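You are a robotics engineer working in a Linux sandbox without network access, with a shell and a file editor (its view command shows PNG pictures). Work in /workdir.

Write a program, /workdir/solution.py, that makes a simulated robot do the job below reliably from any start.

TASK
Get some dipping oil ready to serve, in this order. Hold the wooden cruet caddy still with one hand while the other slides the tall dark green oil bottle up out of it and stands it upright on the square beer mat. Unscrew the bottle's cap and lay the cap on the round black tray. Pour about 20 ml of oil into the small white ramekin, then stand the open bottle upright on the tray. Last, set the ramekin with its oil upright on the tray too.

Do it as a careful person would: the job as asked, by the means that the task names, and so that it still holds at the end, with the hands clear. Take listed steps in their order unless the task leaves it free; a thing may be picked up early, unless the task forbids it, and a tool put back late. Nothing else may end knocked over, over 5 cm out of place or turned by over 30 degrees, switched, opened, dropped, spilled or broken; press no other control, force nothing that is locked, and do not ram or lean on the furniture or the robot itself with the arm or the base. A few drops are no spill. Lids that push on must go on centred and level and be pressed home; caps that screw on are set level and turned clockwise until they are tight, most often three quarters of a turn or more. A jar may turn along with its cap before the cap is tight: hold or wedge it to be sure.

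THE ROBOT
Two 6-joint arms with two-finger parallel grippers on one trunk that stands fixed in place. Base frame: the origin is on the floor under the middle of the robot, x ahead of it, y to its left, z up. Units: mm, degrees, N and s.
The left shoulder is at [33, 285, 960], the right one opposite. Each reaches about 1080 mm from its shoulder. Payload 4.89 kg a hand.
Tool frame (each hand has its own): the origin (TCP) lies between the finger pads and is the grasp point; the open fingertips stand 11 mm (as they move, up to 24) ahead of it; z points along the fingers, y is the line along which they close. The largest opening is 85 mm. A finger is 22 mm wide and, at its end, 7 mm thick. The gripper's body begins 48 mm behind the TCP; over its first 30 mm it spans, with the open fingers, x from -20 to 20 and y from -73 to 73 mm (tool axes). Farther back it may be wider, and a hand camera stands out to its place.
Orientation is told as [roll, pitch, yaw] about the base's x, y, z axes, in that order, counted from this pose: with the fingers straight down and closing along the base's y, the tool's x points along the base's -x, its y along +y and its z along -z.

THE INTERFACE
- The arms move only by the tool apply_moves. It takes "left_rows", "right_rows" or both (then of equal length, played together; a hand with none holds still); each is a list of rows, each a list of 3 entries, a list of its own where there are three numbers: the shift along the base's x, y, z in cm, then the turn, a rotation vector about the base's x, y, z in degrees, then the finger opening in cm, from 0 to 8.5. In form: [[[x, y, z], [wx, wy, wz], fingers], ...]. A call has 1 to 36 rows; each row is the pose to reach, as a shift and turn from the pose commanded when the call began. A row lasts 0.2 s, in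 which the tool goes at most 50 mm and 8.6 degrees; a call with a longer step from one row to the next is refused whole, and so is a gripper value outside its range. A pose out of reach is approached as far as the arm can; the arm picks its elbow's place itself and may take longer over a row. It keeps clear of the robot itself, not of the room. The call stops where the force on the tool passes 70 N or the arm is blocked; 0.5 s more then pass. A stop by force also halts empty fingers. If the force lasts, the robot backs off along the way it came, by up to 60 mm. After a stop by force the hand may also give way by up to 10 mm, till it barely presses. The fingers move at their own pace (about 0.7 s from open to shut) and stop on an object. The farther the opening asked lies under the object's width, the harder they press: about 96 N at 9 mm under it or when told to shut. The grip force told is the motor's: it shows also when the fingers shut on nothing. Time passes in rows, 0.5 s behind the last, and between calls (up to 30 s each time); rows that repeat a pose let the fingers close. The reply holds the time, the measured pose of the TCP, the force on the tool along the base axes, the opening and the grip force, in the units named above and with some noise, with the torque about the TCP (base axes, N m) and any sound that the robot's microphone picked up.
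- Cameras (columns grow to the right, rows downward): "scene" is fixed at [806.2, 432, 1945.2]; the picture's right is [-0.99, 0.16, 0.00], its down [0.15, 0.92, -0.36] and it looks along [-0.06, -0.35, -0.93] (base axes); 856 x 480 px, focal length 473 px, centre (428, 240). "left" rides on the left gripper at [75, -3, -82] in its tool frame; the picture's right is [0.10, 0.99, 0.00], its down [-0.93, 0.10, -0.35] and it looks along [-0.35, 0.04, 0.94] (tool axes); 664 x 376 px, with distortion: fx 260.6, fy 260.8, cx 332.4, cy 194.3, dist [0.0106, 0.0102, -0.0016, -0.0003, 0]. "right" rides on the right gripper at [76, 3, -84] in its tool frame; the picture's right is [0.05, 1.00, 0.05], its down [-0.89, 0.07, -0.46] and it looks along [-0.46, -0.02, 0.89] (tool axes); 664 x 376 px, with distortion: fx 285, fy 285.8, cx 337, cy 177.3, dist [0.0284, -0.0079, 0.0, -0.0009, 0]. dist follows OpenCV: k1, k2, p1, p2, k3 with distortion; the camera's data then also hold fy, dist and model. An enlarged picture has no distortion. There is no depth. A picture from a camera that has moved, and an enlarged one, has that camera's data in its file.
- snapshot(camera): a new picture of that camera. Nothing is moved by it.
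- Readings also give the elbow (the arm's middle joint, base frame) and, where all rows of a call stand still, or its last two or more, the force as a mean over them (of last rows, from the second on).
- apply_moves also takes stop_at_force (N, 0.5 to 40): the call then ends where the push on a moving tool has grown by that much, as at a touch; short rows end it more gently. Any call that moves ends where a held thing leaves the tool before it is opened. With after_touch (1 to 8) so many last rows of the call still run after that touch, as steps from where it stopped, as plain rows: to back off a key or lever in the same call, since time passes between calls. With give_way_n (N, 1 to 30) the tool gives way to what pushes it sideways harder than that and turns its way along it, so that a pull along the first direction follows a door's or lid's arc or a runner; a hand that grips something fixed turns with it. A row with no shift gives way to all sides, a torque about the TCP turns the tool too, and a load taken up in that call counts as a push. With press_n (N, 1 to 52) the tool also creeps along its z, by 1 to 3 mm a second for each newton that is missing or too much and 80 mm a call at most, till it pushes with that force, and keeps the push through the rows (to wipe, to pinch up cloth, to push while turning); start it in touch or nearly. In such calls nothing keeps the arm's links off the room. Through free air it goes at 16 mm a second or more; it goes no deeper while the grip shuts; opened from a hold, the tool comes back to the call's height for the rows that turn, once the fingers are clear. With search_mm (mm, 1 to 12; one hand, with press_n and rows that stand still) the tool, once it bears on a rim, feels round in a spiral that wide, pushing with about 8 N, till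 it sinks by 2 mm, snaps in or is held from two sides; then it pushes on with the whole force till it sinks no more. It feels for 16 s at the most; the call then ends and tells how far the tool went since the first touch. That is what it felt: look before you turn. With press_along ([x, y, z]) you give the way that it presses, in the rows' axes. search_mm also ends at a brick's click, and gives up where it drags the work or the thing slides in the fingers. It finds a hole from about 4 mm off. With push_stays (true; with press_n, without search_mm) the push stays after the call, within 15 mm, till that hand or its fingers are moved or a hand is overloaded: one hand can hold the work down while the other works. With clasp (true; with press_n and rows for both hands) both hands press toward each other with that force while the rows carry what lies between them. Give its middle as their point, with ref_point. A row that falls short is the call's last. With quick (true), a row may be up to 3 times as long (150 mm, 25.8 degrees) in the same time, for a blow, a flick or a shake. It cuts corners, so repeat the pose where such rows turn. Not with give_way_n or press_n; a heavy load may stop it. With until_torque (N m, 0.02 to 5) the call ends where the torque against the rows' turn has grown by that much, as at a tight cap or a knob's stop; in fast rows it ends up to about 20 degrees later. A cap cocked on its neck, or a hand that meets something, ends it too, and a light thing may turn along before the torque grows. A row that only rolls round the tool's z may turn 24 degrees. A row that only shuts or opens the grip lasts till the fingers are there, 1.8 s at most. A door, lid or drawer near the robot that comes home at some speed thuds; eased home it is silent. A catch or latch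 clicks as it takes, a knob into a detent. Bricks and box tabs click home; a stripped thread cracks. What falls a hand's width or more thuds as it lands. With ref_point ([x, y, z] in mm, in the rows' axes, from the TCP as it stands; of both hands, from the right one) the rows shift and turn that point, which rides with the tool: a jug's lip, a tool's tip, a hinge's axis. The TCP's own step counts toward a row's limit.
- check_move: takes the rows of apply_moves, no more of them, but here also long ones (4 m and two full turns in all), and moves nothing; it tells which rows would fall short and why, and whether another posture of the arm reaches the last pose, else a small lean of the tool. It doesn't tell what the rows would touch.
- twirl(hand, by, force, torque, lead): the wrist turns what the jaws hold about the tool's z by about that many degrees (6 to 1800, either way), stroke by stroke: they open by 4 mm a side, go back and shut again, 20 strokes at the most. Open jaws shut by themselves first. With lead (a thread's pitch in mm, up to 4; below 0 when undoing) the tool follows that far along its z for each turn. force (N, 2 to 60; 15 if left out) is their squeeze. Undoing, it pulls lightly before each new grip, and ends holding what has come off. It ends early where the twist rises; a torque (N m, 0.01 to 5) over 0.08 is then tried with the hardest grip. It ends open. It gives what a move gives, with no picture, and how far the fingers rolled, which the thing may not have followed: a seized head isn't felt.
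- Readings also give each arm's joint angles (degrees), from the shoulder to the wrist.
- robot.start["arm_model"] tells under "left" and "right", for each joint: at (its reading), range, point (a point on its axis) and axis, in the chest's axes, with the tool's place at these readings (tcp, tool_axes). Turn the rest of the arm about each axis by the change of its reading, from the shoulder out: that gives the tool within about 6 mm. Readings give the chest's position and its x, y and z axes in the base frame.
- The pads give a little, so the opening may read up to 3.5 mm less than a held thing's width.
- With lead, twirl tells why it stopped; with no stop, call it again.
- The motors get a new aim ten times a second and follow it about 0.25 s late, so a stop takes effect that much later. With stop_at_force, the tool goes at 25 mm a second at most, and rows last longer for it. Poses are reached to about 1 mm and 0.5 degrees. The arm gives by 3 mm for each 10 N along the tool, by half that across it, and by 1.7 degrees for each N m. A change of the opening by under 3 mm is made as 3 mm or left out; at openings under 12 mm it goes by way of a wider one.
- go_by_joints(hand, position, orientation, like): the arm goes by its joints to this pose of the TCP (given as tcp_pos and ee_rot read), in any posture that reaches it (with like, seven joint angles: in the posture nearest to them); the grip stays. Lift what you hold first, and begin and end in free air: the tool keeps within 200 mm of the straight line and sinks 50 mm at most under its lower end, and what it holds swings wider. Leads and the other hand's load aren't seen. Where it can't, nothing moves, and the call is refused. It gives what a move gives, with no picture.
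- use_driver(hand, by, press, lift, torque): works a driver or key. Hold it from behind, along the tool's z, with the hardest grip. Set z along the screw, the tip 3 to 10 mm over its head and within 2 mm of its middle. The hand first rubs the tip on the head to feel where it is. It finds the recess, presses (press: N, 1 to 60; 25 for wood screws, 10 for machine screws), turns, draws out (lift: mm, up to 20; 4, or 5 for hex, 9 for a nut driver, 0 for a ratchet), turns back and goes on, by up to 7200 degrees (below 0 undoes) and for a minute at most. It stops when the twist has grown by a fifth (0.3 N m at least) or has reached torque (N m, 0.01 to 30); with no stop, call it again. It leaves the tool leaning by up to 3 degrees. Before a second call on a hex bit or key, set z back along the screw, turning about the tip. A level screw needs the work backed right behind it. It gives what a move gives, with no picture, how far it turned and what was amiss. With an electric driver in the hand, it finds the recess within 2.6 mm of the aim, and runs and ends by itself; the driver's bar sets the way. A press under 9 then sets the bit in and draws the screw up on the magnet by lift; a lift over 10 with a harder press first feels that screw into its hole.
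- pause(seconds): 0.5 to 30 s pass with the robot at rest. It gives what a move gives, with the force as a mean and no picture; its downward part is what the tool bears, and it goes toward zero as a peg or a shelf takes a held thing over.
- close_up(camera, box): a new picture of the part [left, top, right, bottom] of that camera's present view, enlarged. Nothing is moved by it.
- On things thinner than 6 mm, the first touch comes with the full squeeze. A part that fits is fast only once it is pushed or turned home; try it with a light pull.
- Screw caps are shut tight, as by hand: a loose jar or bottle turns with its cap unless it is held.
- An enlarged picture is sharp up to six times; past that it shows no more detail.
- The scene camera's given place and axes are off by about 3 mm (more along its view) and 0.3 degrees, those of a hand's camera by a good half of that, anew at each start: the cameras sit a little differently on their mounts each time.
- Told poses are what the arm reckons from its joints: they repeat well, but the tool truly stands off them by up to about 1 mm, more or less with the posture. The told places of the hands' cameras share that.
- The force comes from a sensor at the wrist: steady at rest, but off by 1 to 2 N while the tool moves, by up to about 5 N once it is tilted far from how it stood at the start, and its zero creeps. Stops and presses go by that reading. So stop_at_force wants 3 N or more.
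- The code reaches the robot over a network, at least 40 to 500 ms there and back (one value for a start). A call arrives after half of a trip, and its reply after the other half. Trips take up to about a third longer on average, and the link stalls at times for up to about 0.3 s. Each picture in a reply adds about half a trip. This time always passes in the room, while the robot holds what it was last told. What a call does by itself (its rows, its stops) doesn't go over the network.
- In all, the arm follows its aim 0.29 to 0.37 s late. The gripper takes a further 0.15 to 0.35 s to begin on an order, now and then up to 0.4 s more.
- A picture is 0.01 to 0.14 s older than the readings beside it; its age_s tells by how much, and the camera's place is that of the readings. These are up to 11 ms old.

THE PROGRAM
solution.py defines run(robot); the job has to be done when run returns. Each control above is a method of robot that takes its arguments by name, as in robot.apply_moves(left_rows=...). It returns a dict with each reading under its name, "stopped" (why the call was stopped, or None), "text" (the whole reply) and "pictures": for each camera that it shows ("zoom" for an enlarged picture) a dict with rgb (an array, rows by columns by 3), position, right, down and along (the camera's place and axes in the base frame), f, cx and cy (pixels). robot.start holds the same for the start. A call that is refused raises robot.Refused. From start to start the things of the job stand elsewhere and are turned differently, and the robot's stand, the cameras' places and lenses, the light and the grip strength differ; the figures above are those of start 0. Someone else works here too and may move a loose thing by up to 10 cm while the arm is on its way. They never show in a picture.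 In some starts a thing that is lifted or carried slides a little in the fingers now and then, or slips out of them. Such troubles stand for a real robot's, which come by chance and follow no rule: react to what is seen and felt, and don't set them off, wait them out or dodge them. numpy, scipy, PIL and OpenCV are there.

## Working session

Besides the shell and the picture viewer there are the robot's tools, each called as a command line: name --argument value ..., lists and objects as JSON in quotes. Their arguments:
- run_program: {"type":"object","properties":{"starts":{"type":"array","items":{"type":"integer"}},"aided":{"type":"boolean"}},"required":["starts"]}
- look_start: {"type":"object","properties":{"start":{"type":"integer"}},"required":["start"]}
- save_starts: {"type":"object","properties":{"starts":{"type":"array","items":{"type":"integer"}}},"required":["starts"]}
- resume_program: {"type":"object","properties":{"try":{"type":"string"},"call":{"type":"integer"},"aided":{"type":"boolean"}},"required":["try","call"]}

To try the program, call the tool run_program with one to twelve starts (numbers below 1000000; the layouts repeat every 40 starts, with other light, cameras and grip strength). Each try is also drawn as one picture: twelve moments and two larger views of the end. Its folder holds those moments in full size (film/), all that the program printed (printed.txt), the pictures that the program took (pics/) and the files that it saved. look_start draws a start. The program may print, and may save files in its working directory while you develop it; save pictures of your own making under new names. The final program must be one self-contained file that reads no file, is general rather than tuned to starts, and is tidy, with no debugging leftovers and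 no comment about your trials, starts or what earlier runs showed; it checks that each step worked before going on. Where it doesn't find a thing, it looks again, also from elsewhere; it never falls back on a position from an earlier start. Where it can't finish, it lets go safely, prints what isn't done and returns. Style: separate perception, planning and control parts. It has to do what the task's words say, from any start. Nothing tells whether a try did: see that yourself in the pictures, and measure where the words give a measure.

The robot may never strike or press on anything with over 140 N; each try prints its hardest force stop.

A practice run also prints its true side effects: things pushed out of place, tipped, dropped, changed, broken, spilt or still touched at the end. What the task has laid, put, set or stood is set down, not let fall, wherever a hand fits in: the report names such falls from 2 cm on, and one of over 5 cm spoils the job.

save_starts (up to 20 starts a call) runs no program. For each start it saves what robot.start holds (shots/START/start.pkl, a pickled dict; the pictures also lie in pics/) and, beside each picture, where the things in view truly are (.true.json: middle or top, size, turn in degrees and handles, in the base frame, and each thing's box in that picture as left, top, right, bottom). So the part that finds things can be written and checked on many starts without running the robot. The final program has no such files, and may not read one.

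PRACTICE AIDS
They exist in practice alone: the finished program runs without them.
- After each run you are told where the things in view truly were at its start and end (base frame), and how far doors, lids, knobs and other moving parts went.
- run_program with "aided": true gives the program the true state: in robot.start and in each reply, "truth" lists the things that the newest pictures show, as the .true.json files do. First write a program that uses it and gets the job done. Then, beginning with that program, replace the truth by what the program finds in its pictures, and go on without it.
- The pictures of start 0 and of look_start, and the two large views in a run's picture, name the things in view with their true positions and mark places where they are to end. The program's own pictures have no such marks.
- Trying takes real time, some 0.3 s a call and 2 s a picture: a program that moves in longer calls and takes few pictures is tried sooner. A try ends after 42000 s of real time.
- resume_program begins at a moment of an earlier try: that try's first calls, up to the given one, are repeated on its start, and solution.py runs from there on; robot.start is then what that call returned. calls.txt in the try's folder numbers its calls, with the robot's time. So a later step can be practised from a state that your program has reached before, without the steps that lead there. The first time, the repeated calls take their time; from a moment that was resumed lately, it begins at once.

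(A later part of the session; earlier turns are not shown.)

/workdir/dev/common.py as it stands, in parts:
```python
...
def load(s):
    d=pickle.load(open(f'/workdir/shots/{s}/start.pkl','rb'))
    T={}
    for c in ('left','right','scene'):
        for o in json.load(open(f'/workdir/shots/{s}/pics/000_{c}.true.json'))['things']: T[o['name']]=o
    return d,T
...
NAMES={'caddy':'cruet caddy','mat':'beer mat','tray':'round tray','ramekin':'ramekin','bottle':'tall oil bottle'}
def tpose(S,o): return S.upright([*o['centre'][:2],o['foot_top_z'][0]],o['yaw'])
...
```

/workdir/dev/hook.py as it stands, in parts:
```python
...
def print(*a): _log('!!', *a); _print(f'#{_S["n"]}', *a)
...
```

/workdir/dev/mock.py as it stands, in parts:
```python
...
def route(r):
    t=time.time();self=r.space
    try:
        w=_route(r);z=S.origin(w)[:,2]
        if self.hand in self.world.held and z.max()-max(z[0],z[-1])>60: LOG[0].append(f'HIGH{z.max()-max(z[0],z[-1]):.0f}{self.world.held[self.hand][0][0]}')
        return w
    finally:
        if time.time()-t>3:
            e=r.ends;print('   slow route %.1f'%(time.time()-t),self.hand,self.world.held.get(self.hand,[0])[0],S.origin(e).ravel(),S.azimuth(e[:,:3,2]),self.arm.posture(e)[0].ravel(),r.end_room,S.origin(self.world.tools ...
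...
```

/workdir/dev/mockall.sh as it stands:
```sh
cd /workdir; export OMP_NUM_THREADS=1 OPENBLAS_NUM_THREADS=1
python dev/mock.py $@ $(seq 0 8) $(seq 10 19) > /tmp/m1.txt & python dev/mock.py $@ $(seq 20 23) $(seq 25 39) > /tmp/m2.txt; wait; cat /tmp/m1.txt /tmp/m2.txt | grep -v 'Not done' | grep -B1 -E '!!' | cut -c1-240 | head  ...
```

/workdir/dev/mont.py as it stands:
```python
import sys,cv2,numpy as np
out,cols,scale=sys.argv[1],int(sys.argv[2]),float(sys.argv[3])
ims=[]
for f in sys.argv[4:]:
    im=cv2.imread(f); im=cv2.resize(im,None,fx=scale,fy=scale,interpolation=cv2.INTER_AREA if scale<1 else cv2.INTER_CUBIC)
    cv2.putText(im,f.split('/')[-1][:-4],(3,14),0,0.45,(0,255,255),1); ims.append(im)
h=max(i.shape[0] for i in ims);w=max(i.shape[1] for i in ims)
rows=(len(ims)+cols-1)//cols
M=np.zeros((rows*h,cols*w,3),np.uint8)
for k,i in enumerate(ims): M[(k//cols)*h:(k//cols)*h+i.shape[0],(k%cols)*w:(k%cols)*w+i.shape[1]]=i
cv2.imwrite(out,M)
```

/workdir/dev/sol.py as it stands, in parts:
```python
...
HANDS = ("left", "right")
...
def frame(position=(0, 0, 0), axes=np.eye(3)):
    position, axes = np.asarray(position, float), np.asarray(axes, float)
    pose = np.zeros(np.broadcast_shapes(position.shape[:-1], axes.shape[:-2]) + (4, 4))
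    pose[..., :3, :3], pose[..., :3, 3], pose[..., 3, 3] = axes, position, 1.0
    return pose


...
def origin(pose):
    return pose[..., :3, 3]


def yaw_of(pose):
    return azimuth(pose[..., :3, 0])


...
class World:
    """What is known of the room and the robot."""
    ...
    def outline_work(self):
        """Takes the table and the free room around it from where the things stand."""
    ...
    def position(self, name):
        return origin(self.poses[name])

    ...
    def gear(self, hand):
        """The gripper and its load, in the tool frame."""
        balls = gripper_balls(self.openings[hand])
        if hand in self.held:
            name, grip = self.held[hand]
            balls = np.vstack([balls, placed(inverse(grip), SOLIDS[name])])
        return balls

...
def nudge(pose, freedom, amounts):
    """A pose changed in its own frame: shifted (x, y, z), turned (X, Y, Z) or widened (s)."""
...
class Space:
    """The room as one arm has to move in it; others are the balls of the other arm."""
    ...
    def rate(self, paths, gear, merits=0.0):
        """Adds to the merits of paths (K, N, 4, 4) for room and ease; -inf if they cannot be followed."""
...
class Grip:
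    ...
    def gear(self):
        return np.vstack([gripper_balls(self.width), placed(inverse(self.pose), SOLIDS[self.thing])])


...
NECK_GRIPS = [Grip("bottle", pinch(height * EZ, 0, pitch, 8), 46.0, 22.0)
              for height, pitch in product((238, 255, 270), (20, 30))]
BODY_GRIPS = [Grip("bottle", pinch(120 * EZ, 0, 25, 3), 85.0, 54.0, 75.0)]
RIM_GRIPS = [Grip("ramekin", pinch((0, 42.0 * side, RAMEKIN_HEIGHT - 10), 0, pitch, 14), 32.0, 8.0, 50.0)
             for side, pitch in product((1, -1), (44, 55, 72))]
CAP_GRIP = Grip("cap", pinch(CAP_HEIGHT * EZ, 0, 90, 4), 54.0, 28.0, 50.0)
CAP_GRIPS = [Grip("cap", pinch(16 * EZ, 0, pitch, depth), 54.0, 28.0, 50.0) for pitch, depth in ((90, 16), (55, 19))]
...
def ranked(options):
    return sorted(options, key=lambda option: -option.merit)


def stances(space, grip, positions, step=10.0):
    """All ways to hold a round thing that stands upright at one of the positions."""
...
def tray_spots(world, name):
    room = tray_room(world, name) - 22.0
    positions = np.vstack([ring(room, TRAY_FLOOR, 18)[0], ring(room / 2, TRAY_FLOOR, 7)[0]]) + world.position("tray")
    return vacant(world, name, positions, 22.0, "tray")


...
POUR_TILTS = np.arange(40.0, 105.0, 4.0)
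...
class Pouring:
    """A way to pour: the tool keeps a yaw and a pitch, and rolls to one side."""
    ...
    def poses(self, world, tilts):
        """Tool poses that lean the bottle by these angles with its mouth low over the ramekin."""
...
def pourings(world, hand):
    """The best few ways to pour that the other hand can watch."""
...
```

```bash
cd /workdir; sed -i 's/z=S.origin(w)\[:,2\]/z=S.origin(np.array(w))[:,2]/' dev/mock.py; sed -i 's/head -40/head -12/' dev/mockall.sh; sh dev/mockall.sh; echo; grep -h "^22\|^29\|^36\|^ 3\|^ 6\|^14\|^30" /tmp/m[12].txt; python dev/mont.py /tmp/a.png 2 1.0 shots/9/pics/000_scene.png shots/24/pics/000_scene.png; cat dev/truemenu.py; cat dev/common.py
```

```text
 0 cpu HIGH76r  1 cpu HIGH67r  2 cpu HIGH84r  3 cpu HIGH212b HIGH82r  4 cpu HIGH79r  6 cpu HIGH100b HIGH160r  7 cpu HIGH77r 11 cpu HIGH75r 12 cpu HIGH97r 14 cpu HIGH78r 15 cpu HIGH110r 16 cpu HIGH85r 17 cpu HIGH72r 18 cpu HIGH157r 23 cpu HIGH77r 28 cpu HIGH74r 30 cpu HIGH196b 32 cpu HIGH69r 33 cpu HIGH162r 37 cpu HIGH70r 38 cpu HIGH64r 39 cpu HIGH86r 
 3 cpu16 sim258 R+cad(46) m43 lean0 L+bot(50) HIGH212b L-(24) R+bot(49) L-(50) watch(335,41,-148) R-(33) L+ram(56) HIGH82r L-(48)
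 6 cpu17 sim257 L+cad(53) m33 lean18 R+bot(31) R-(49) R+bot(39) HIGH100b L-(55) watch(245,41,-131) R-(38) L+ram(38) HIGH160r L-(52)
14 cpu17 sim276 L+cad(55) m34 lean0 R+bot(9) R-(52) R+bot(50) L-(56) watch(585,41,-116) R-(19) R+ram(33) R-(54) L+ram(53) HIGH78r L-(53)
22 cpu131 sim298 SLIDE(105,-15) L+cad(32) L+cad(44) m34 lean0 R+bot(17) R-(12) SLIDE(105,15) SLIDE(105,15) L+cad(54) R+bot(15) L-(56) watch(335,41,-109) R-(34) L+bot(26) L-(52) L+ram(48) L-(60)
29 cpu14 sim272 R+cad(11) m31 lean0 L+bot(5) L-(19) R+bot(15) L-(49) watch(335,41,-116) R-(39) L+bot(41) L-(49) L+ram(50) L-(48)
30 cpu13 sim258 L+cad(35) m35 lean0 R+bot(12) HIGH196b R-(49) R+bot(39) L-(46) watch(245,41,-141) R-(32) L+ram(36) L-(48)
36 cpu18 sim291 L+cad(49) m16 lean13 R+bot(4) R-(8) R+bot(8) R-(50) R+bot(54) L-(47) watch(245,41,139) R-(38) L+bot(42) L-(52) L+ram(50) L-(45)
import sys;sys.path.insert(0,'/workdir/dev')
import numpy as np, sol as S
t=float(sys.argv[1])
for s,poly,h in((24,[(614,93),(674,1),(778,-31),(835,-123)],310),(9,[(564,137),(588,37),(671,-24),(693,-125)],292)):
    c=S.grid(S.TABLE_X,S.TABLE_Y,[747]);c=c[S.cKDTree(S.resample(poly,2)[0]).query(c[:,:2])[0]<t]
    np.save(f'/workdir/dev/cache/clutter{s}.npy',S.balls_at(np.vstack([c+z*S.EZ for z in np.arange(325,0,-20)]),4.5))
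import json,pickle,numpy as np,cv2
def load(s):
    d=pickle.load(open(f'/workdir/shots/{s}/start.pkl','rb'))
    T={}
    for c in ('left','right','scene'):
        for o in json.load(open(f'/workdir/shots/{s}/pics/000_{c}.true.json'))['things']: T[o['name']]=o
    return d,T
def proj(p,X):
    X=np.asarray(X,float)-p['position']
    z=X@p['along']; return np.stack([p['cx']+p['f']*(X@p['right'])/z,p['cy']+p.get('fy',p['f'])*(X@p['down'])/z],-1)
def ortho(p,z,x0=450,x1=1400,y0=-650,y1=950,res=4):
    xs=np.arange(x1,x0,-res);ys=np.arange(y1,y0,-res)
    X,Y=np.meshgrid(xs,ys,indexing='ij')
    uv=proj(p,np.stack([X,Y,np.full(X.shape,z)],-1)).astype(np.float32)
    return cv2.remap(p['rgb'],uv[...,0],uv[...,1],cv2.INTER_LINEAR)
def projd(p,X):
    X=np.asarray(X,float)-np.asarray(p['position'])
    z=X@np.asarray(p['along']);x=X@np.asarray(p['right'])/z;y=X@np.asarray(p['down'])/z
    if 'dist' in p:
        k1,k2,p1,p2,k3=p['dist'];r2=x*x+y*y;g=1+k1*r2+k2*r2**2+k3*r2**3
        x,y=x*g+2*p1*x*y+p2*(r2+2*x*x),y*g+p1*(r2+2*y*y)+2*p2*x*y
    return np.stack([p['cx']+p['f']*x,p['cy']+p.get('fy',p['f'])*y],-1)
def pic(path):
    p={k:(np.array(v) if isinstance(v,list) else v) for k,v in json.load(open(path+'.json')).items()}
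    p['rgb']=cv2.imread(path+'.png')[...,::-1].copy();return p
def plane(p,o,ex,ey,xr,yr,res=0.5,grid=20,gain=1.0):
    xs=np.arange(xr[0],xr[1],res);ys=np.arange(yr[1],yr[0],-res)
    X,Y=np.meshgrid(xs,ys)
    uv=projd(p,np.asarray(o)+X[...,None]*np.asarray(ex)+Y[...,None]*np.asarray(ey)).astype(np.float32)
    im=cv2.remap(p['rgb'],uv[...,0],uv[...,1],cv2.INTER_CUBIC)
    im=(255*(im/255.)**(1/gain)).astype(np.uint8)
    if grid:
        o2=im.copy()
        for x in range(int(np.ceil(xr[0]/grid))*grid,int(xr[1]),grid):
            u=int((x-xr[0])/res);cv2.line(o2,(u,0),(u,9999),(0,255,255),1);cv2.putText(im,str(x),(u,10),0,0.35,(0,255,255),1)
        for y in range(int(np.ceil(yr[0]/grid))*grid,int(yr[1]),grid):
            v=int((yr[1]-y)/res);cv2.line(o2,(0,v),(9999,v),(0,255,255),1);cv2.putText(im,str(y),(0,v),0,0.35,(0,255,255),1)
        im=cv2.addWeighted(im,0.8,o2,0.2,0)
    return im
def save(n,ims):
    h=max(i.shape[0] for i in ims)
    cv2.imwrite(n,np.hstack([np.pad(i,((0,h-i.shape[0]),(0,0),(0,0))) for i in ims])[...,::-1])
NAMES={'caddy':'cruet caddy','mat':'beer mat','tray':'round tray','ramekin':'ramekin','bottle':'tall oil bottle'}
def tpose(S,o): return S.upright([*o['centre'][:2],o['foot_top_z'][0]],o['yaw'])
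def draw(view,outline,pose,im=None,k=1):
    im=cv2.resize(view.rgb,None,fx=k,fy=k,interpolation=cv2.INTER_CUBIC) if im is None else im
    _,uv,n,sh=outline.seen(view,pose)
    for a,b in zip((uv[sh]+.5)*k-.5,n[sh]): cv2.line(im,tuple(a.round().astype(int)),tuple((a+3*b).round().astype(int)),(0,255,0),1)
    return im
```

View /tmp/a.png

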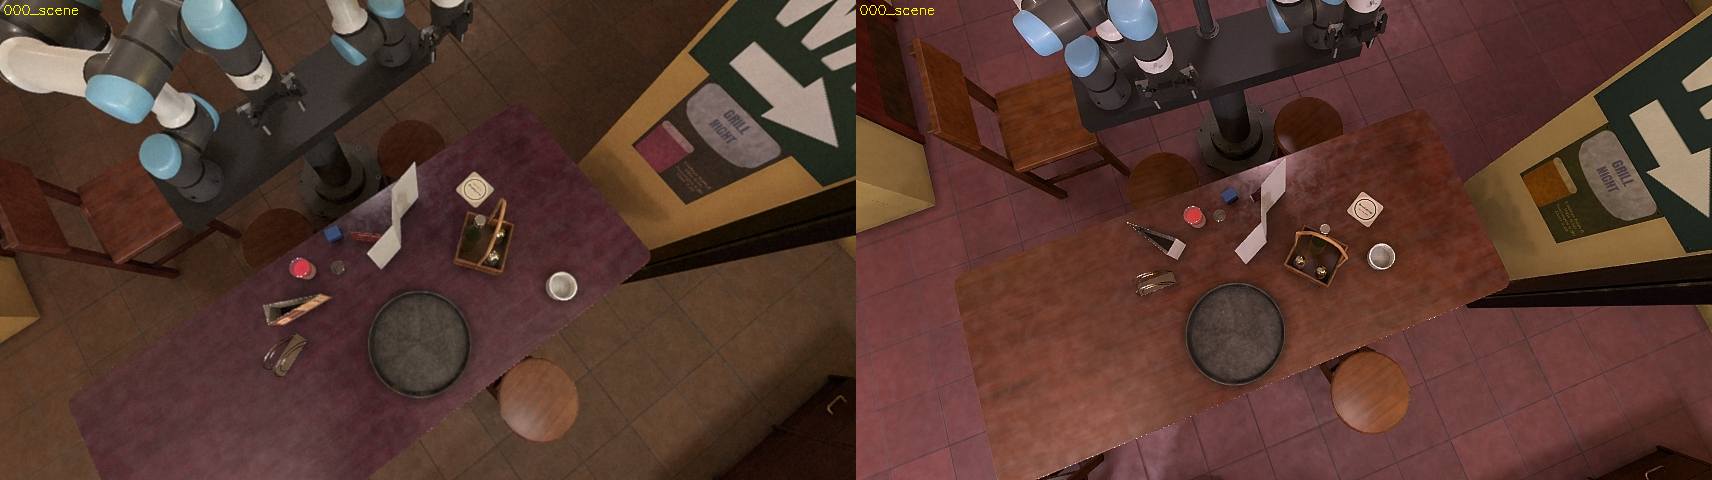

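```bash
cd /workdir; ls runs | grep -E "start(9|24|49|64)$"; cat dev/t12.py dev/replay.py; python - <<'E'
import sys;sys.path.insert(0,'dev')
from common import *
for s in (9,24):
    d,T=load(s)
    print(s,{k:(np.round(v['centre'][:2]).tolist(),round(v['yaw'])) for k,v in T.items()})
E
python dev/truemenu.py 10; python dev/mock.py 9 24 | cut -c1-250
```

```text
010_start24
010_start9
013_start49
013_start64
"""clutter maps from cached surveys -> /tmp/a.png; -w writes dev/cache/clutter{layout}.npy"""
import sys,time;sys.path.insert(0,'/workdir/dev')
from common import *
import sol as S
ims=[];a=[x for x in sys.argv[1:] if x!='-w'];res=2.6
for s in map(int,a):
    W,A=pickle.load(open(f'/workdir/dev/cache/survey{s}.pkl','rb'));t=time.time();H=S.clutter_heights(*A);v=A[0][0]
    X=S.grid(np.arange(1400,400,-res),np.arange(900,-600,-res),[W.table_z]).reshape(len(np.arange(1400,400,-res)),-1,3)
    im=(255*(S.sample(v.rgb,v.project(X)[0],0)/255)**.7).astype(np.uint8)
    for (i,j),h in np.ndenumerate(H):
        if h: cv2.circle(im,(int((900-S.TABLE_Y[j])/res),int((1400-S.TABLE_X[i])/res)),0 if h<250 else 1,(255,0,0) if h>250 else (255,160,0) if h>150 else (0,255,0) if h>80 else (0,160,255),-1)
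    cv2.putText(im,f'{s} {time.time()-t:.1f}s',(3,14),0,.5,(255,255,255));ims.append(im)
    if '-w' in sys.argv:
        cells=S.grid(S.TABLE_X,S.TABLE_Y,[tpose(S,load(s%40)[1]['cruet caddy'])[2,3]]);h=H.ravel()
        np.save(f'/workdir/dev/cache/clutter{s%40}.npy',S.balls_at(np.vstack([cells[h>d]+(h[h>d,None]-d)*S.EZ for d in np.arange(0,S.CLUTTER_TOP,20.)]),S.GRAIN))
while len(ims)%3: ims.append(0*ims[0])
cv2.imwrite('/tmp/a.png',np.vstack([np.hstack(ims[i:i+3]) for i in range(0,len(ims),3)])[...,::-1])
"""python dev/replay.py runs... : replays the survey on stored pictures, pickles (world, clutter args) to dev/cache/survey{start}.pkl"""
import sys;sys.path.insert(0,'/workdir/dev')
from mock import *
from picof import pics
for run in sys.argv[1:]:
    s=int(run.split('start')[1]);d,T=load(s);R=Robot(d);it=iter(pics(run).values())
    P=[(f.split('_')[-1][:-4],pic(f[:-4])) for f in list(it)[:28]];snaps=P[:4];eye={c:p['position'] for c,p in snaps}
    R.snapshot=lambda camera:{'pictures':{camera:(snaps.pop(0)[1] if len(snaps)==4 else dict(snaps)[camera])}}
    def cu(camera,box):
        L=S.View(camera,dict(snaps)[camera])
        def cost(p):
            v=S.View(camera,p);c=(np.array([[0,0],v.size])-v.centre)/v.focal
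            return np.abs(L.project(S.transform(v.pose,np.c_[c,[1,1]]*500))[0].mean(0)-np.reshape(box,(2,2)).mean(0)).sum()+10*S.norm(v.eye-L.eye)
        return {'pictures':{'zoom':min([p for c,p in P if c=='zoom'],key=cost)}}
    R.close_up=cu
    ch=S.clutter_heights;A=[]
    S.clutter_heights=lambda *a:(A.append(a),ch(*a))[1]
    job=S.Job(R)
    try: job.survey()
    except S.Failure as e: print(e)
    S.clutter_heights=ch
    print(run,[np.round(S.norm((job.world.position(n)-T[NAMES[n]]['centre'])[:2]),1) for n in job.world.poses if NAMES[n] in T],{k:(v['centre'],v['pivot'],v['now']) for k,v in T.items() if 'menu' in k})
    pickle.dump((job.world,A[0]),open(f'/workdir/dev/cache/survey{s}.pkl','wb'))
 9 cpu11 sim170 R+cad(14) m45 lean0 L+bot(60) L-(35) L+bot(32) R-(48) HIGH100b L-(20) L+ram(3) HIGH76r L-(34) L+bot(24) 
     !!Trying to pour the oil: no way was found to pour into the ramekin L-(41) 
     !!Not done: pour the oil; stand the bottle on the tray; set the ramekin on the tray
   slow route 10.9 left bottle [ 789. -224.  898.  790.  225.  904.] [ -0. -30.] [ 42.  72.  44. 174. 128.  21.  -5.  44. 108. 212.  58. -17.] [ 5. 29.] [ 792. -224. 1142.] [ 792. -224.  777.]
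24 cpu34 sim135 SLIDE(0,45) L+cad(48) R+cad(8) m45 lean0 L+bot(64) L-(44) SLIDE(0,-32) SLIDE(0,-32) L+cad(53) L+bot(43) HIGH101b 
     !!Trying to lay the cap on the tray: no way was found to pass on the cap 
     !!Trying to let go: the left hand finds no clear way 
     !!Not done: lay the cap on the tray; pour the oil; stand the bottle on the tray; set the ramekin on the trayTraceback (most recent call last):
  File "<stdin>", line 5, in <module>
KeyError: 'yaw'
```

```bash
cd /workdir; python - <<'E'
import sys;sys.path.insert(0,'dev')
from common import *
for s in (9,24):
    d,T=load(s)
    print(s,{k:[int(x) for x in v['centre'][:2]]+[int(v.get('yaw',0))] for k,v in T.items() if 'centre' in v})
E
python dev/t12.py 49 64 43; python - <<'E'
import cv2
a=cv2.imread('/tmp/a.png');cv2.imwrite('/tmp/a.png',cv2.resize(a[:,:a.shape[1]*2//3],None,fx=1.5,fy=1.5))
E
```

```text
9 {'cruet caddy': [846, 193, 35], 'tall oil bottle': [815, 160, 119], 'beer mat': [674, 312, -174], 'round tray': [961, -175, 3], 'ramekin': [1118, 301, 22], 'lid': [815, 160, 119], 'menu left panel': [576, 87, 0]}
24 {'cruet caddy': [889, 116, -45], 'tall oil bottle': [854, 132, 105], 'beer mat': [773, 353, 34], 'round tray': [1053, -225, 36], 'ramekin': [958, 338, 9], 'menu left panel': [644, 47, 0], 'folding drinks menu': [726, -15, -17]}
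```

View /tmp/a.png

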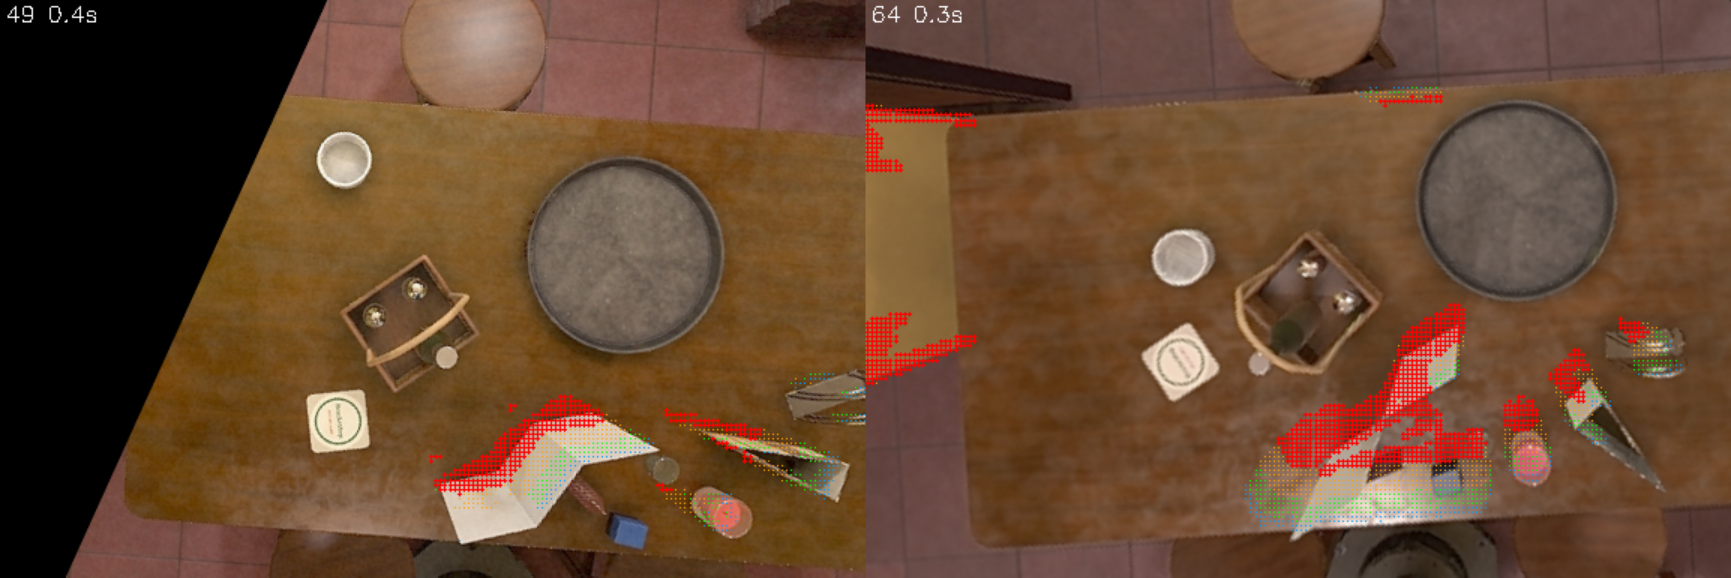

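```bash
cd /workdir; cat > dev/t18.py <<'E'
import sys;sys.path.insert(0,'/workdir/dev')
from common import *
import sol as S
from sol import *
np.set_printoptions(precision=0,suppress=True,linewidth=220)
def world(s):
    d,T=load(s);W=World(d);W.poses={n:tpose(S,T[NAMES[n]]) for n in NAMES};W.table_z=W.poses['caddy'][2,3]
    for n in('bottle','ramekin','tray'): W.poses[n]=frame(W.position(n))
    W.poses['tray']=nudge(W.poses['tray'],'s',[T['round tray']['size'][0]/3.5-100])
    W.poses.pop('bottle');W.outline_work();W.poses['bottle']=frame(W.position('mat'));W.clutter=np.load(f'/workdir/dev/cache/clutter{s}.npy');return W
def top(o):
    if not o: return '-'
    b=ranked(o)[0]; return f'{len(o)}:m{b.merit:.0f}@{origin(b.place)[:2]}y{yaw_of(b.place):.0f}'
if __name__=='__main__':
  for s in (9,24):
    W=world(s)
    for h in HANDS:
        for n,gs in (('body',BODY_GRIPS),('neck',NECK_GRIPS[4:]),('rim',RIM_GRIPS),('cap',[CAP_GRIP,CAP_GRIPS[1]])):
            sp=Space(W,h,[gs[0].thing]); print(s,h,n,'tray',top([x for g in gs for x in stances(sp,g,tray_spots(W,g.thing))]),'| home',top([x for g in gs for x in stances(sp,g,W.position(g.thing))]) if n!='cap' else '')
    W.held['left']='bottle',BODY_GRIPS[0].pose;W.openings['left']=54;W.capped=False
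    ways=[Pouring(0.0,'left',*way) for way in product(range(-130,131,10),(25,35,45,55),(1,-1))]
    home=W.position('ramekin').copy()
    for p in [home,(1040,300,0),(980,400,0),(850,420,0),(1040,150,0)]:
        W.poses['ramekin']=frame((*p[:2],W.table_z))
        m=Space(W,'left',['ramekin']).rate(np.array([w.poses(W,POUR_TILTS) for w in ways]),W.gear('left'))
        print('pour',p[:2],np.isfinite(m).sum(),m.max().round(),[(w.yaw,w.pitch,w.side,round(w.merit)) for w in pourings(W,'left')][:2],W.sides)
E
python dev/truemenu.py 20; python dev/t18.py | sed 's/np.float64//g' | cut -c1-170
```

```text
9 left body tray 2:m29@[ 972. -125.]y-40 | home 19:m46@[674. 312.]y10
9 left neck tray 7:m35@[895. -97.]y-50 | home 40:m46@[674. 312.]y20
9 left rim tray 25:m35@[ 907. -111.]y-40 | home 5:m39@[1118.  301.]y-30
9 left cap tray 8:m33@[922. -67.]y-40 | home 
9 right body tray 118:m50@[ 929. -135.]y30 | home -
9 right neck tray 249:m50@[1007. -153.]y20 | home -
9 right rim tray 1274:m46@[ 935. -208.]y40 | home -
9 right cap tray 481:m41@[887. -87.]y70 | home 
pour [1118.  301.] 0 -inf [] ((-491.3645145813215), (767.75))
pour (1040, 300) 3 38.0 [(20, 35, 1, 77)] ((-491.3645145813215), (767.75))
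pour (980, 400) 18 45.0 [(30, 35, 1, 83), (50, 45, 1, 82)] ((-491.3645145813215), (767.75))
pour (850, 420) 63 45.0 [(30, 35, 1, 85), (50, 55, 1, 81)] ((-491.3645145813215), (767.75))
pour (1040, 150) 0 -inf [] ((-491.3645145813215), (767.75))
24 left body tray - | home 16:m48@[773. 353.]y10
24 left neck tray - | home 33:m48@[773. 353.]y10
24 left rim tray - | home 28:m44@[958. 338.]y-50
24 left cap tray - | home 
24 right body tray 110:m50@[ 949. -243.]y10 | home -
24 right neck tray 230:m50@[1020. -184.]y30 | home -
24 right rim tray 756:m46@[1009. -225.]y40 | home -
24 right cap tray 217:m41@[ 936. -246.]y-10 | home 
pour [958. 338.] 41 45.0 [(20, 35, 1, 85), (40, 45, 1, 81)] ((-545.3492933736885), (755.5))
pour (1040, 300) 14 41.0 [(40, 35, 1, 79), (60, 45, 1, 78)] ((-545.3492933736885), (755.5))
pour (980, 400) 37 45.0 [(30, 35, 1, 84), (50, 45, 1, 80)] ((-545.3492933736885), (755.5))
pour (850, 420) 84 45.0 [(30, 35, 1, 85), (50, 55, 1, 83)] ((-545.3492933736885), (755.5))
pour (1040, 150) 2 35.0 [(20, 25, 1, 66)] ((-545.3492933736885), (755.5))
```

```bash
cd /workdir && ls && ls dev parts && wc -l parts/*.py
```

```text
dev
parts
pics
runs
shots
solution.py
start0
dev:
build.sh
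cache
common.py
dropcap.py
dump.py
ed.py
explib.py
hook.py
mock.py
mockall.sh
mont.py
oil.py
picof.py
replay.py
slides.py
sol.py
t1.py
t10.py
t11.py
t12.py
t13.py
t14.py
t15.py
t16.py
t17.py
t18.py
t2.py
t3.py
t4.py
t5.py
t6.py
t7.py
t8.py
t9.py
truemenu.py

parts:
00_base.py
05_model.py
10_see.py
12_clutter.py
14_eyes.py
20_plan.py
30_control.py
40_job.py
   173 parts/00_base.py
   220 parts/05_model.py
   379 parts/10_see.py
    81 parts/12_clutter.py
   262 parts/14_eyes.py
   567 parts/20_plan.py
   136 parts/30_control.py
   376 parts/40_job.py
  2194 total
```

```bash
cd /workdir && cat parts/40_job.py
```

```text
# =============================================================================
# The job
# =============================================================================

MOVED = 14.0        # a thing that is found farther than this from where it was needs a new plan
ATTEMPTS = 4


def displacement(before, after, point):
    return norm(transform(after @ inverse(before), point[None])[0] - point)


class Job:
    """The steps of the job; each takes up the work wherever an earlier attempt left it."""

    def __init__(self, robot):
        self.robot, self.world = robot, World(robot.start)
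        self.eyes, self.hands = Eyes(robot, self.world), Hands(robot, self.world)
        self.caddy_home = None      # where the caddy was slid from
        self.dosing = Dosing()

    # ---- getting about and looking

    def free_hands(self):
        return [hand for hand in HANDS if hand not in self.world.held]

    def stand_back(self, hand, sweep=NO_BALLS):
        """Takes a free hand to a lookout that is clear of the other arm and of what that will sweep."""
        goal = plan_lookout(self.world, hand, np.vstack([sweep, self.world.arm_balls(OTHER[hand])]))
        if norm(origin(goal) - origin(self.world.tools[hand])) > 10.0:
            self.hands.travel(hand, goal, OPEN)

    def go_to(self, stance, goal, opening=None):
        if OTHER[stance.hand] not in self.world.held:
            self.stand_back(OTHER[stance.hand], stance.sweep(Space(self.world, stance.hand)))
        self.hands.travel(stance.hand, goal, opening)

    def look_around(self, target, without=()):
        """Takes the free hands to one view of a target after another, pausing at each."""
        for elevation, distance in ((45.0, 400.0), (65.0, 480.0), (35.0, 600.0)):
            for hand in self.free_hands():
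                space = Space(self.world, hand, others=self.world.arm_balls(OTHER[hand]))
                sight_space = Space(self.world, hand, without, self.world.arm_balls(OTHER[hand]))
                poses, merits = viewpoints(sight_space, target + 40.0 * EZ, [distance], [elevation], 10.0)
                merits = space.rate(poses[:, None], gripper_balls(OPEN), merits)
                if np.isfinite(merits.max()):
                    self.hands.travel(hand, poses[merits.argmax()], OPEN)
                    yield hand

    def overviews(self):
        """Frees both hands, with the bottle back on the mat, and gives one camera after another a view of the table."""
        if self.world.holder("bottle"):
            self.bottle_to_mat()
        self.clear_hands()
        yield from ("scene", *HANDS)
        for name in ("tray", "ramekin"):
            yield from self.look_around((self.world.position(name) + self.world.middle) / 2, list(self.world.poses))

    def find(self, name):
        """Brings a thing's pose up to date, from other viewpoints if need be."""
        if self.eyes.locate(name):
            return
        if name == "cap":
            finds = map(self.eyes.discover_cap, self.overviews())
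        else:
            middle = transform(self.world.poses[name], self.eyes.outline(name).middle[None])[0]
            finds = (self.eyes.locate(name, 160.0) for _ in self.look_around(middle, (name, "caddy", "bottle")))
        if not any(finds):
            raise Failure(f"the {name} is not to be seen")

    def has_slid(self, hand):
        """Tells whether a hand holds the bottle and that has slid in its fingers; the grip is then corrected."""
        pose = self.eyes.bottle_slide(hand) if self.world.holder("bottle") == hand else None
        if pose is not None:
            self.hands.note_slide(hand, pose)
        return pose is not None

    def survey(self):
        world, eyes = self.world, self.eyes
        names = ("mat", "ramekin", "tray", "caddy")
        world.poses, world.table_z, eyes.scene_error = {}, USUAL_TABLE_HEIGHT, np.zeros(3)
        overview = eyes.snapshot("scene")
        for name in names[:3]:
            world.poses.update((name, pose) for pose in eyes.scan(overview, name)[:1])
        if not world.poses:
            raise Failure("none of the things is to be seen")
        world.outline_work()
        world.poses = {}
        for hand in HANDS:
            self.stand_back(hand)

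        views, groups = [eyes.snapshot(camera) for camera in ("scene", *HANDS)], {}
        for name in names:
            elsewhere = (eyes.snapshot(hand) for hand in self.look_around(world.middle + 250.0 * EZ, names))
            groups[name] = eyes.discover(name, chain(views, elsewhere))
            if not groups[name]:
                raise Failure(f"the {name} is not to be seen")
            world.table_z = np.average([origin(pose)[2] for pose in world.poses.values()],
                                       weights=[1 / eyes.doubts[found][2, 2] for found in world.poses])
        eyes.chart(groups, views)
        elsewhere = self.look_around(world.position("caddy") + 180.0 * EZ, names)
        if not any(eyes.discover_bottle() for _ in chain([None], elsewhere)):
            raise Failure("the bottle is not to be seen")

    # ---- taking and setting down

    def take(self, name, plan):
        """Grips a thing as planned, following it if it is moved, and lifts it; returns the hand."""
        world, hands = self.world, self.hands
        for _ in range(ATTEMPTS):
            stance, before = plan(), world.poses[name]
            self.go_to(stance, stance.way_in[0], stance.grip.opening)
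            self.find(name)
            stayed = norm(origin(world.tools[stance.hand]) - origin(stance.way_in[0])) < MOVED
            if stayed and displacement(before, world.poses[name], origin(stance.path[0])) < MOVED:
                break
        else:
            raise Failure(f"the {name} does not stay where it was seen")
        now = world.poses[name] if name == "caddy" else frame(world.position(name), before[:3, :3])
        stance = stance.moved(now @ inverse(before))
        hands.reach_in(stance, 12.0)
        hands.close(stance.hand)
        self.lift(stance)
        return stance.hand

    def lift(self, stance):
        """Follows a stance's path, making up for a slide in the fingers before the load goes sideways."""
        hands, hand, heights = self.hands, stance.hand, origin(stance.path)[:, 2]
        top = np.argmax(heights > heights.max() - 1.0)
        if top > 0:
            hands.trace(hand, stance.path[1:top + 1])
        if self.has_slid(hand):
            hands.trace(hand, stance.path[top:] @ inverse(stance.grip.pose) @ hands.grips[hand].pose, stop_at_force=12.0)
        elif top < len(heights) - 1:
            hands.trace(hand, stance.path[top + 1:])

    def put(self, hand, plan, support=None):
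        """Sets a hand's load down as planned, following the support if it is moved."""
        world, hands = self.world, self.hands
        name = hands.grips[hand].thing
        for _ in range(ATTEMPTS):
            stance, before = plan(), world.poses.get(support)
            self.go_to(stance, stance.path[-1])
            if self.has_slid(hand):
                continue
            if support:
                self.eyes.locate(support)
                shift = world.position(support) - origin(before)
                if norm(shift) > MOVED:
                    continue
                hands.trace(hand, frame(shift) @ stance.path[-1:])
            if hands.lower(hand, LIFT) < 8.0 or not self.has_slid(hand):
                return hands.release(hand)
        raise Failure(f"the {name} does not come to rest over its place")

    def recover(self):
        """Draws back a hand that was left empty or has no more need of the caddy, and finds what was dropped."""
        for hand, grip in list(self.hands.grips.items())[::-1]:
            if hand not in self.world.held or (grip.thing == "caddy" and not self.world.holder("bottle")):
                self.hands.release(hand)
        for name in sorted(self.world.dropped):
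            self.find(name)

    def let_go(self):
        """Sets down whatever is still held, at the nearest good place."""
        for hand, grip in list(self.hands.grips.items()):
            if grip.thing == "caddy":
                self.hands.release(hand)
            else:
                self.put(hand, lambda: plan_resting_place(self.world, hand, self.hands.grips[hand]))

    def relay(self, name, next_hand, grips):
        """Moves a thing, with whichever hand can, to where the next hand can take it with one of the grips."""
        world = self.world
        hand = world.holder(name) or self.take(name, lambda: best(
            [way for free in self.free_hands() for way in carrying(world, free, GRIPS[name], table_spots(world, name))],
            f"take the {name}"))
        self.put(hand, lambda: plan_relay(world, hand, self.hands.grips[hand], next_hand, grips))

    def fetch(self, name, hand, grips, positions):
        """Gets a thing into a hand, with a grip that can set it down at one of the positions."""
        world = self.world
        if world.holder(name) != hand:
            if world.holder(name) or not carrying(world, hand, grips, positions()):
                self.relay(name, hand, grips)
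            self.take(name, lambda: best(carrying(world, hand, grips, positions()), f"take the {name}"))

    def on_tray(self, name):
        return norm((self.world.position(name) - self.world.position("tray"))[:2]) < tray_room(self.world, name)

    def bring_to_tray(self, name, grips):
        world, hands = self.world, self.hands
        spots = lambda: tray_spots(world, name)
        if world.holder(name) or name in world.dropped or not self.on_tray(name):
            world.dropped.discard(name)
            self.find("tray")
            for rider in world.riders("tray"):
                self.eyes.locate(rider)
            hand = world.holder(name)
            if hand is None:
                self.find(name)
                ways = [way for hand in HANDS for way in carrying(world, hand, grips, spots())]
                hand = ranked(ways)[0].hand if ways else tray_hand(world)
            elif not stances(Space(world, hand), hands.grips[hand], spots()):
                hand = OTHER[hand]
            self.fetch(name, hand, grips, spots)
            self.put(hand, lambda: plan_tray_place(world, hand, hands.grips[hand]), "tray")
        self.find(name)
        self.find("tray")
        if not self.on_tray(name):
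            raise Failure(f"the {name} is not on the tray")

    # ---- the steps

    def slide_caddy(self, goal):
        hand = self.take("caddy", lambda: best(caddy_slides(self.world, goal, 2.0), "slide the caddy"))
        self.hands.release(hand)
        self.find("caddy")

    def steady_caddy(self):
        """Takes hold of the caddy, after sliding it round if both hands cannot get at it; returns the hand."""
        world = self.world
        if world.holder("caddy"):
            self.hands.release(world.holder("caddy"))
        if not steadying_holds(world):
            if self.caddy_home is None:
                self.caddy_home = world.poses["caddy"]
            self.slide_caddy(plan_caddy_place(world))
        return self.take("caddy", lambda: best(steadying_holds(world), "hold the caddy"))

    def put_caddy_back(self):
        if self.caddy_home is not None:
            way = best(caddy_returns(self.world, self.caddy_home), "slide the caddy back")
            self.slide_caddy(way.path[-1] @ inverse(way.grip.pose))
            if not in_place(self.world.poses["caddy"], self.caddy_home, 1.5):
                raise Failure("the caddy is not back in its place")
            self.caddy_home = None

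    def bottle_to_mat(self):
        world, hands = self.world, self.hands
        on_mat = lambda: norm((world.position("bottle") - world.position("mat"))[:2]) < MAT_HALF - 28.0
        hand = world.holder("bottle")
        if hand is None and world.bottle_in_caddy():
            taker = OTHER[self.steady_caddy()]
            hand = self.take("bottle", lambda: best(extractions(world, taker), "draw out the bottle"))
        elif hand is None and not on_mat():
            hand = self.take("bottle", lambda: best(
                [way for free in self.free_hands() for way in carrying(world, free, NECK_GRIPS, mat_spots(world))],
                "take the bottle"))
        if hand:
            self.eyes.locate("mat")
            self.put(hand, lambda: best(mat_stances(Space(world, hand), hands.grips[hand]), "reach the mat"), "mat")
        if world.holder("caddy"):
            hands.release(world.holder("caddy"))
        self.find("bottle")
        self.find("mat")
        if not on_mat():
            raise Failure("the bottle is not on the mat")

    def grip_bottle(self):
        """Gets the bottle's body into the hand that is not on the tray's side, and returns that hand."""
        hand = OTHER[tray_hand(self.world)]
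        self.fetch("bottle", hand, BODY_GRIPS, lambda: self.world.position("bottle"))
        return hand

    def unscrew_cap(self):
        world, hands = self.world, self.hands
        if not world.capped:
            return
        holder = self.grip_bottle()
        opener = OTHER[holder]
        for _ in range(ATTEMPTS):
            stance = plan_unscrewing(world, holder, hands.grips[holder])
            self.go_to(stance, stance.path[0])
            if not self.has_slid(holder):
                break
        stance = best(cap_stances(Space(world, opener, ["bottle"]), world.poses["bottle"]), "reach the cap")
        hands.travel(opener, stance.way_in[0], CAP_GRIP.opening)
        world.poses["cap"] = stance.place
        if not self.eyes.locate("cap", 30.0, 1):
            raise Failure("the cap is not to be seen")
        stance = stance.moved(world.poses["cap"] @ inverse(stance.place))
        hands.reach_in(stance, 8.0)
        if not hands.unscrew(opener):
            raise Failure("the cap did not come off")
        world.capped = False
        hands.hold(opener)
        hands.trace(opener, [slide(EZ, 45.0) @ world.tools[opener]], 8.0)
        roll = world.arms[opener].posture(world.tools[opener])[0][5] * world.arms[opener].sign
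        hands.follow(opener, world.tools[opener] @ turn(EZ, np.linspace(0.0, -roll, 12)))

    def cap_to_tray(self):
        self.bring_to_tray("cap", CAP_GRIPS)

    def pour_oil(self):
        world, hands = self.world, self.hands
        hand = self.grip_bottle()
        watcher = OTHER[hand]
        self.stand_back(watcher)
        self.find("ramekin")
        if not pourings(world, hand):
            self.relay("bottle", hand, BODY_GRIPS)
            self.relay("ramekin", hand, RIM_GRIPS)
            self.grip_bottle()
        before, pouring = world.position("ramekin"), best(pourings(world, hand), "pour into the ramekin")
        hands.travel(hand, pouring.poses(world, POUR_TILTS[0]))
        hands.travel(watcher, plan_watch(world, pouring)[0], OPEN)
        try:
            self.lean(pouring, 60.0)
            self.find("ramekin")
            if norm(world.position("ramekin") - before) > MOVED:
                raise Failure("the ramekin is not where it was")
            self.dose(pouring, OilGauge(self.eyes, watcher))
        finally:
            if world.holder("bottle"):
                self.lean(pouring, POUR_TILTS[0])

    def lean(self, pouring, tilt):
        now = angle_between(self.world.poses["bottle"][:3, 2], EZ)
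        tilts = np.linspace(now, tilt, 2 + int(abs(tilt - now) / 4.0))[1:]
        self.hands.trace(pouring.hand, pouring.poses(self.world, tilts), 20.0)

    def dose(self, pouring, gauge):
        """Pours dash after dash until the ramekin holds enough."""
        dosing = self.dosing
        dosing.oil = gauge.read()
        self.lean(pouring, dosing.tilt - dosing.SWING)
        while dosing.oil < dosing.ENOUGH:
            if self.has_slid(pouring.hand):
                dosing.tilt -= 1.0
                self.lean(pouring, dosing.tilt - dosing.SWING)
            self.hands.follow(pouring.hand, pouring.poses(self.world, dosing.dash()))
            dosing.note(gauge.read())

    def bottle_to_tray(self):
        self.bring_to_tray("bottle", BODY_GRIPS)

    def ramekin_to_tray(self):
        self.bring_to_tray("ramekin", RIM_GRIPS)

    def clear_hands(self):
        for hand in sorted(self.free_hands(), key=lambda hand: -origin(self.world.tools[hand])[0]):
            self.stand_back(hand)

    def attempt(self, what, step, tries=ATTEMPTS):
        """Tries a step a few times; tells whether it was done."""
        for _ in range(tries):
            try:
                self.recover()
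                step()
                return True
            except (Failure, self.robot.Refused) as trouble:
                print(f"Trying to {what}: {trouble}")
        return False


def run(robot):
    job = Job(robot)
    steps = [("find the things", job.survey),
             ("stand the bottle on the beer mat", job.bottle_to_mat),
             ("unscrew the cap", job.unscrew_cap),
             ("lay the cap on the tray", job.cap_to_tray),
             ("pour the oil", job.pour_oil),
             ("stand the bottle on the tray", job.bottle_to_tray),
             ("set the ramekin on the tray", job.ramekin_to_tray)]
    tidying = [("leave the caddy in its place", job.put_caddy_back), ("take the hands away", job.clear_hands)]
    while steps and job.attempt(*steps[0]):
        if steps.pop(0)[1] == job.bottle_to_mat:
            job.attempt(*tidying[0], tries=1)
    if steps:
        job.attempt("let go", job.let_go)
    undone = [what for what, _ in steps] + [what for what, step in tidying if not job.attempt(what, step)]
    if undone:
        print("Not done:", "; ".join(undone))
    else:
        print(f"Done, with about {job.dosing.oil:.0f} ml of oil in the ramekin.")
```

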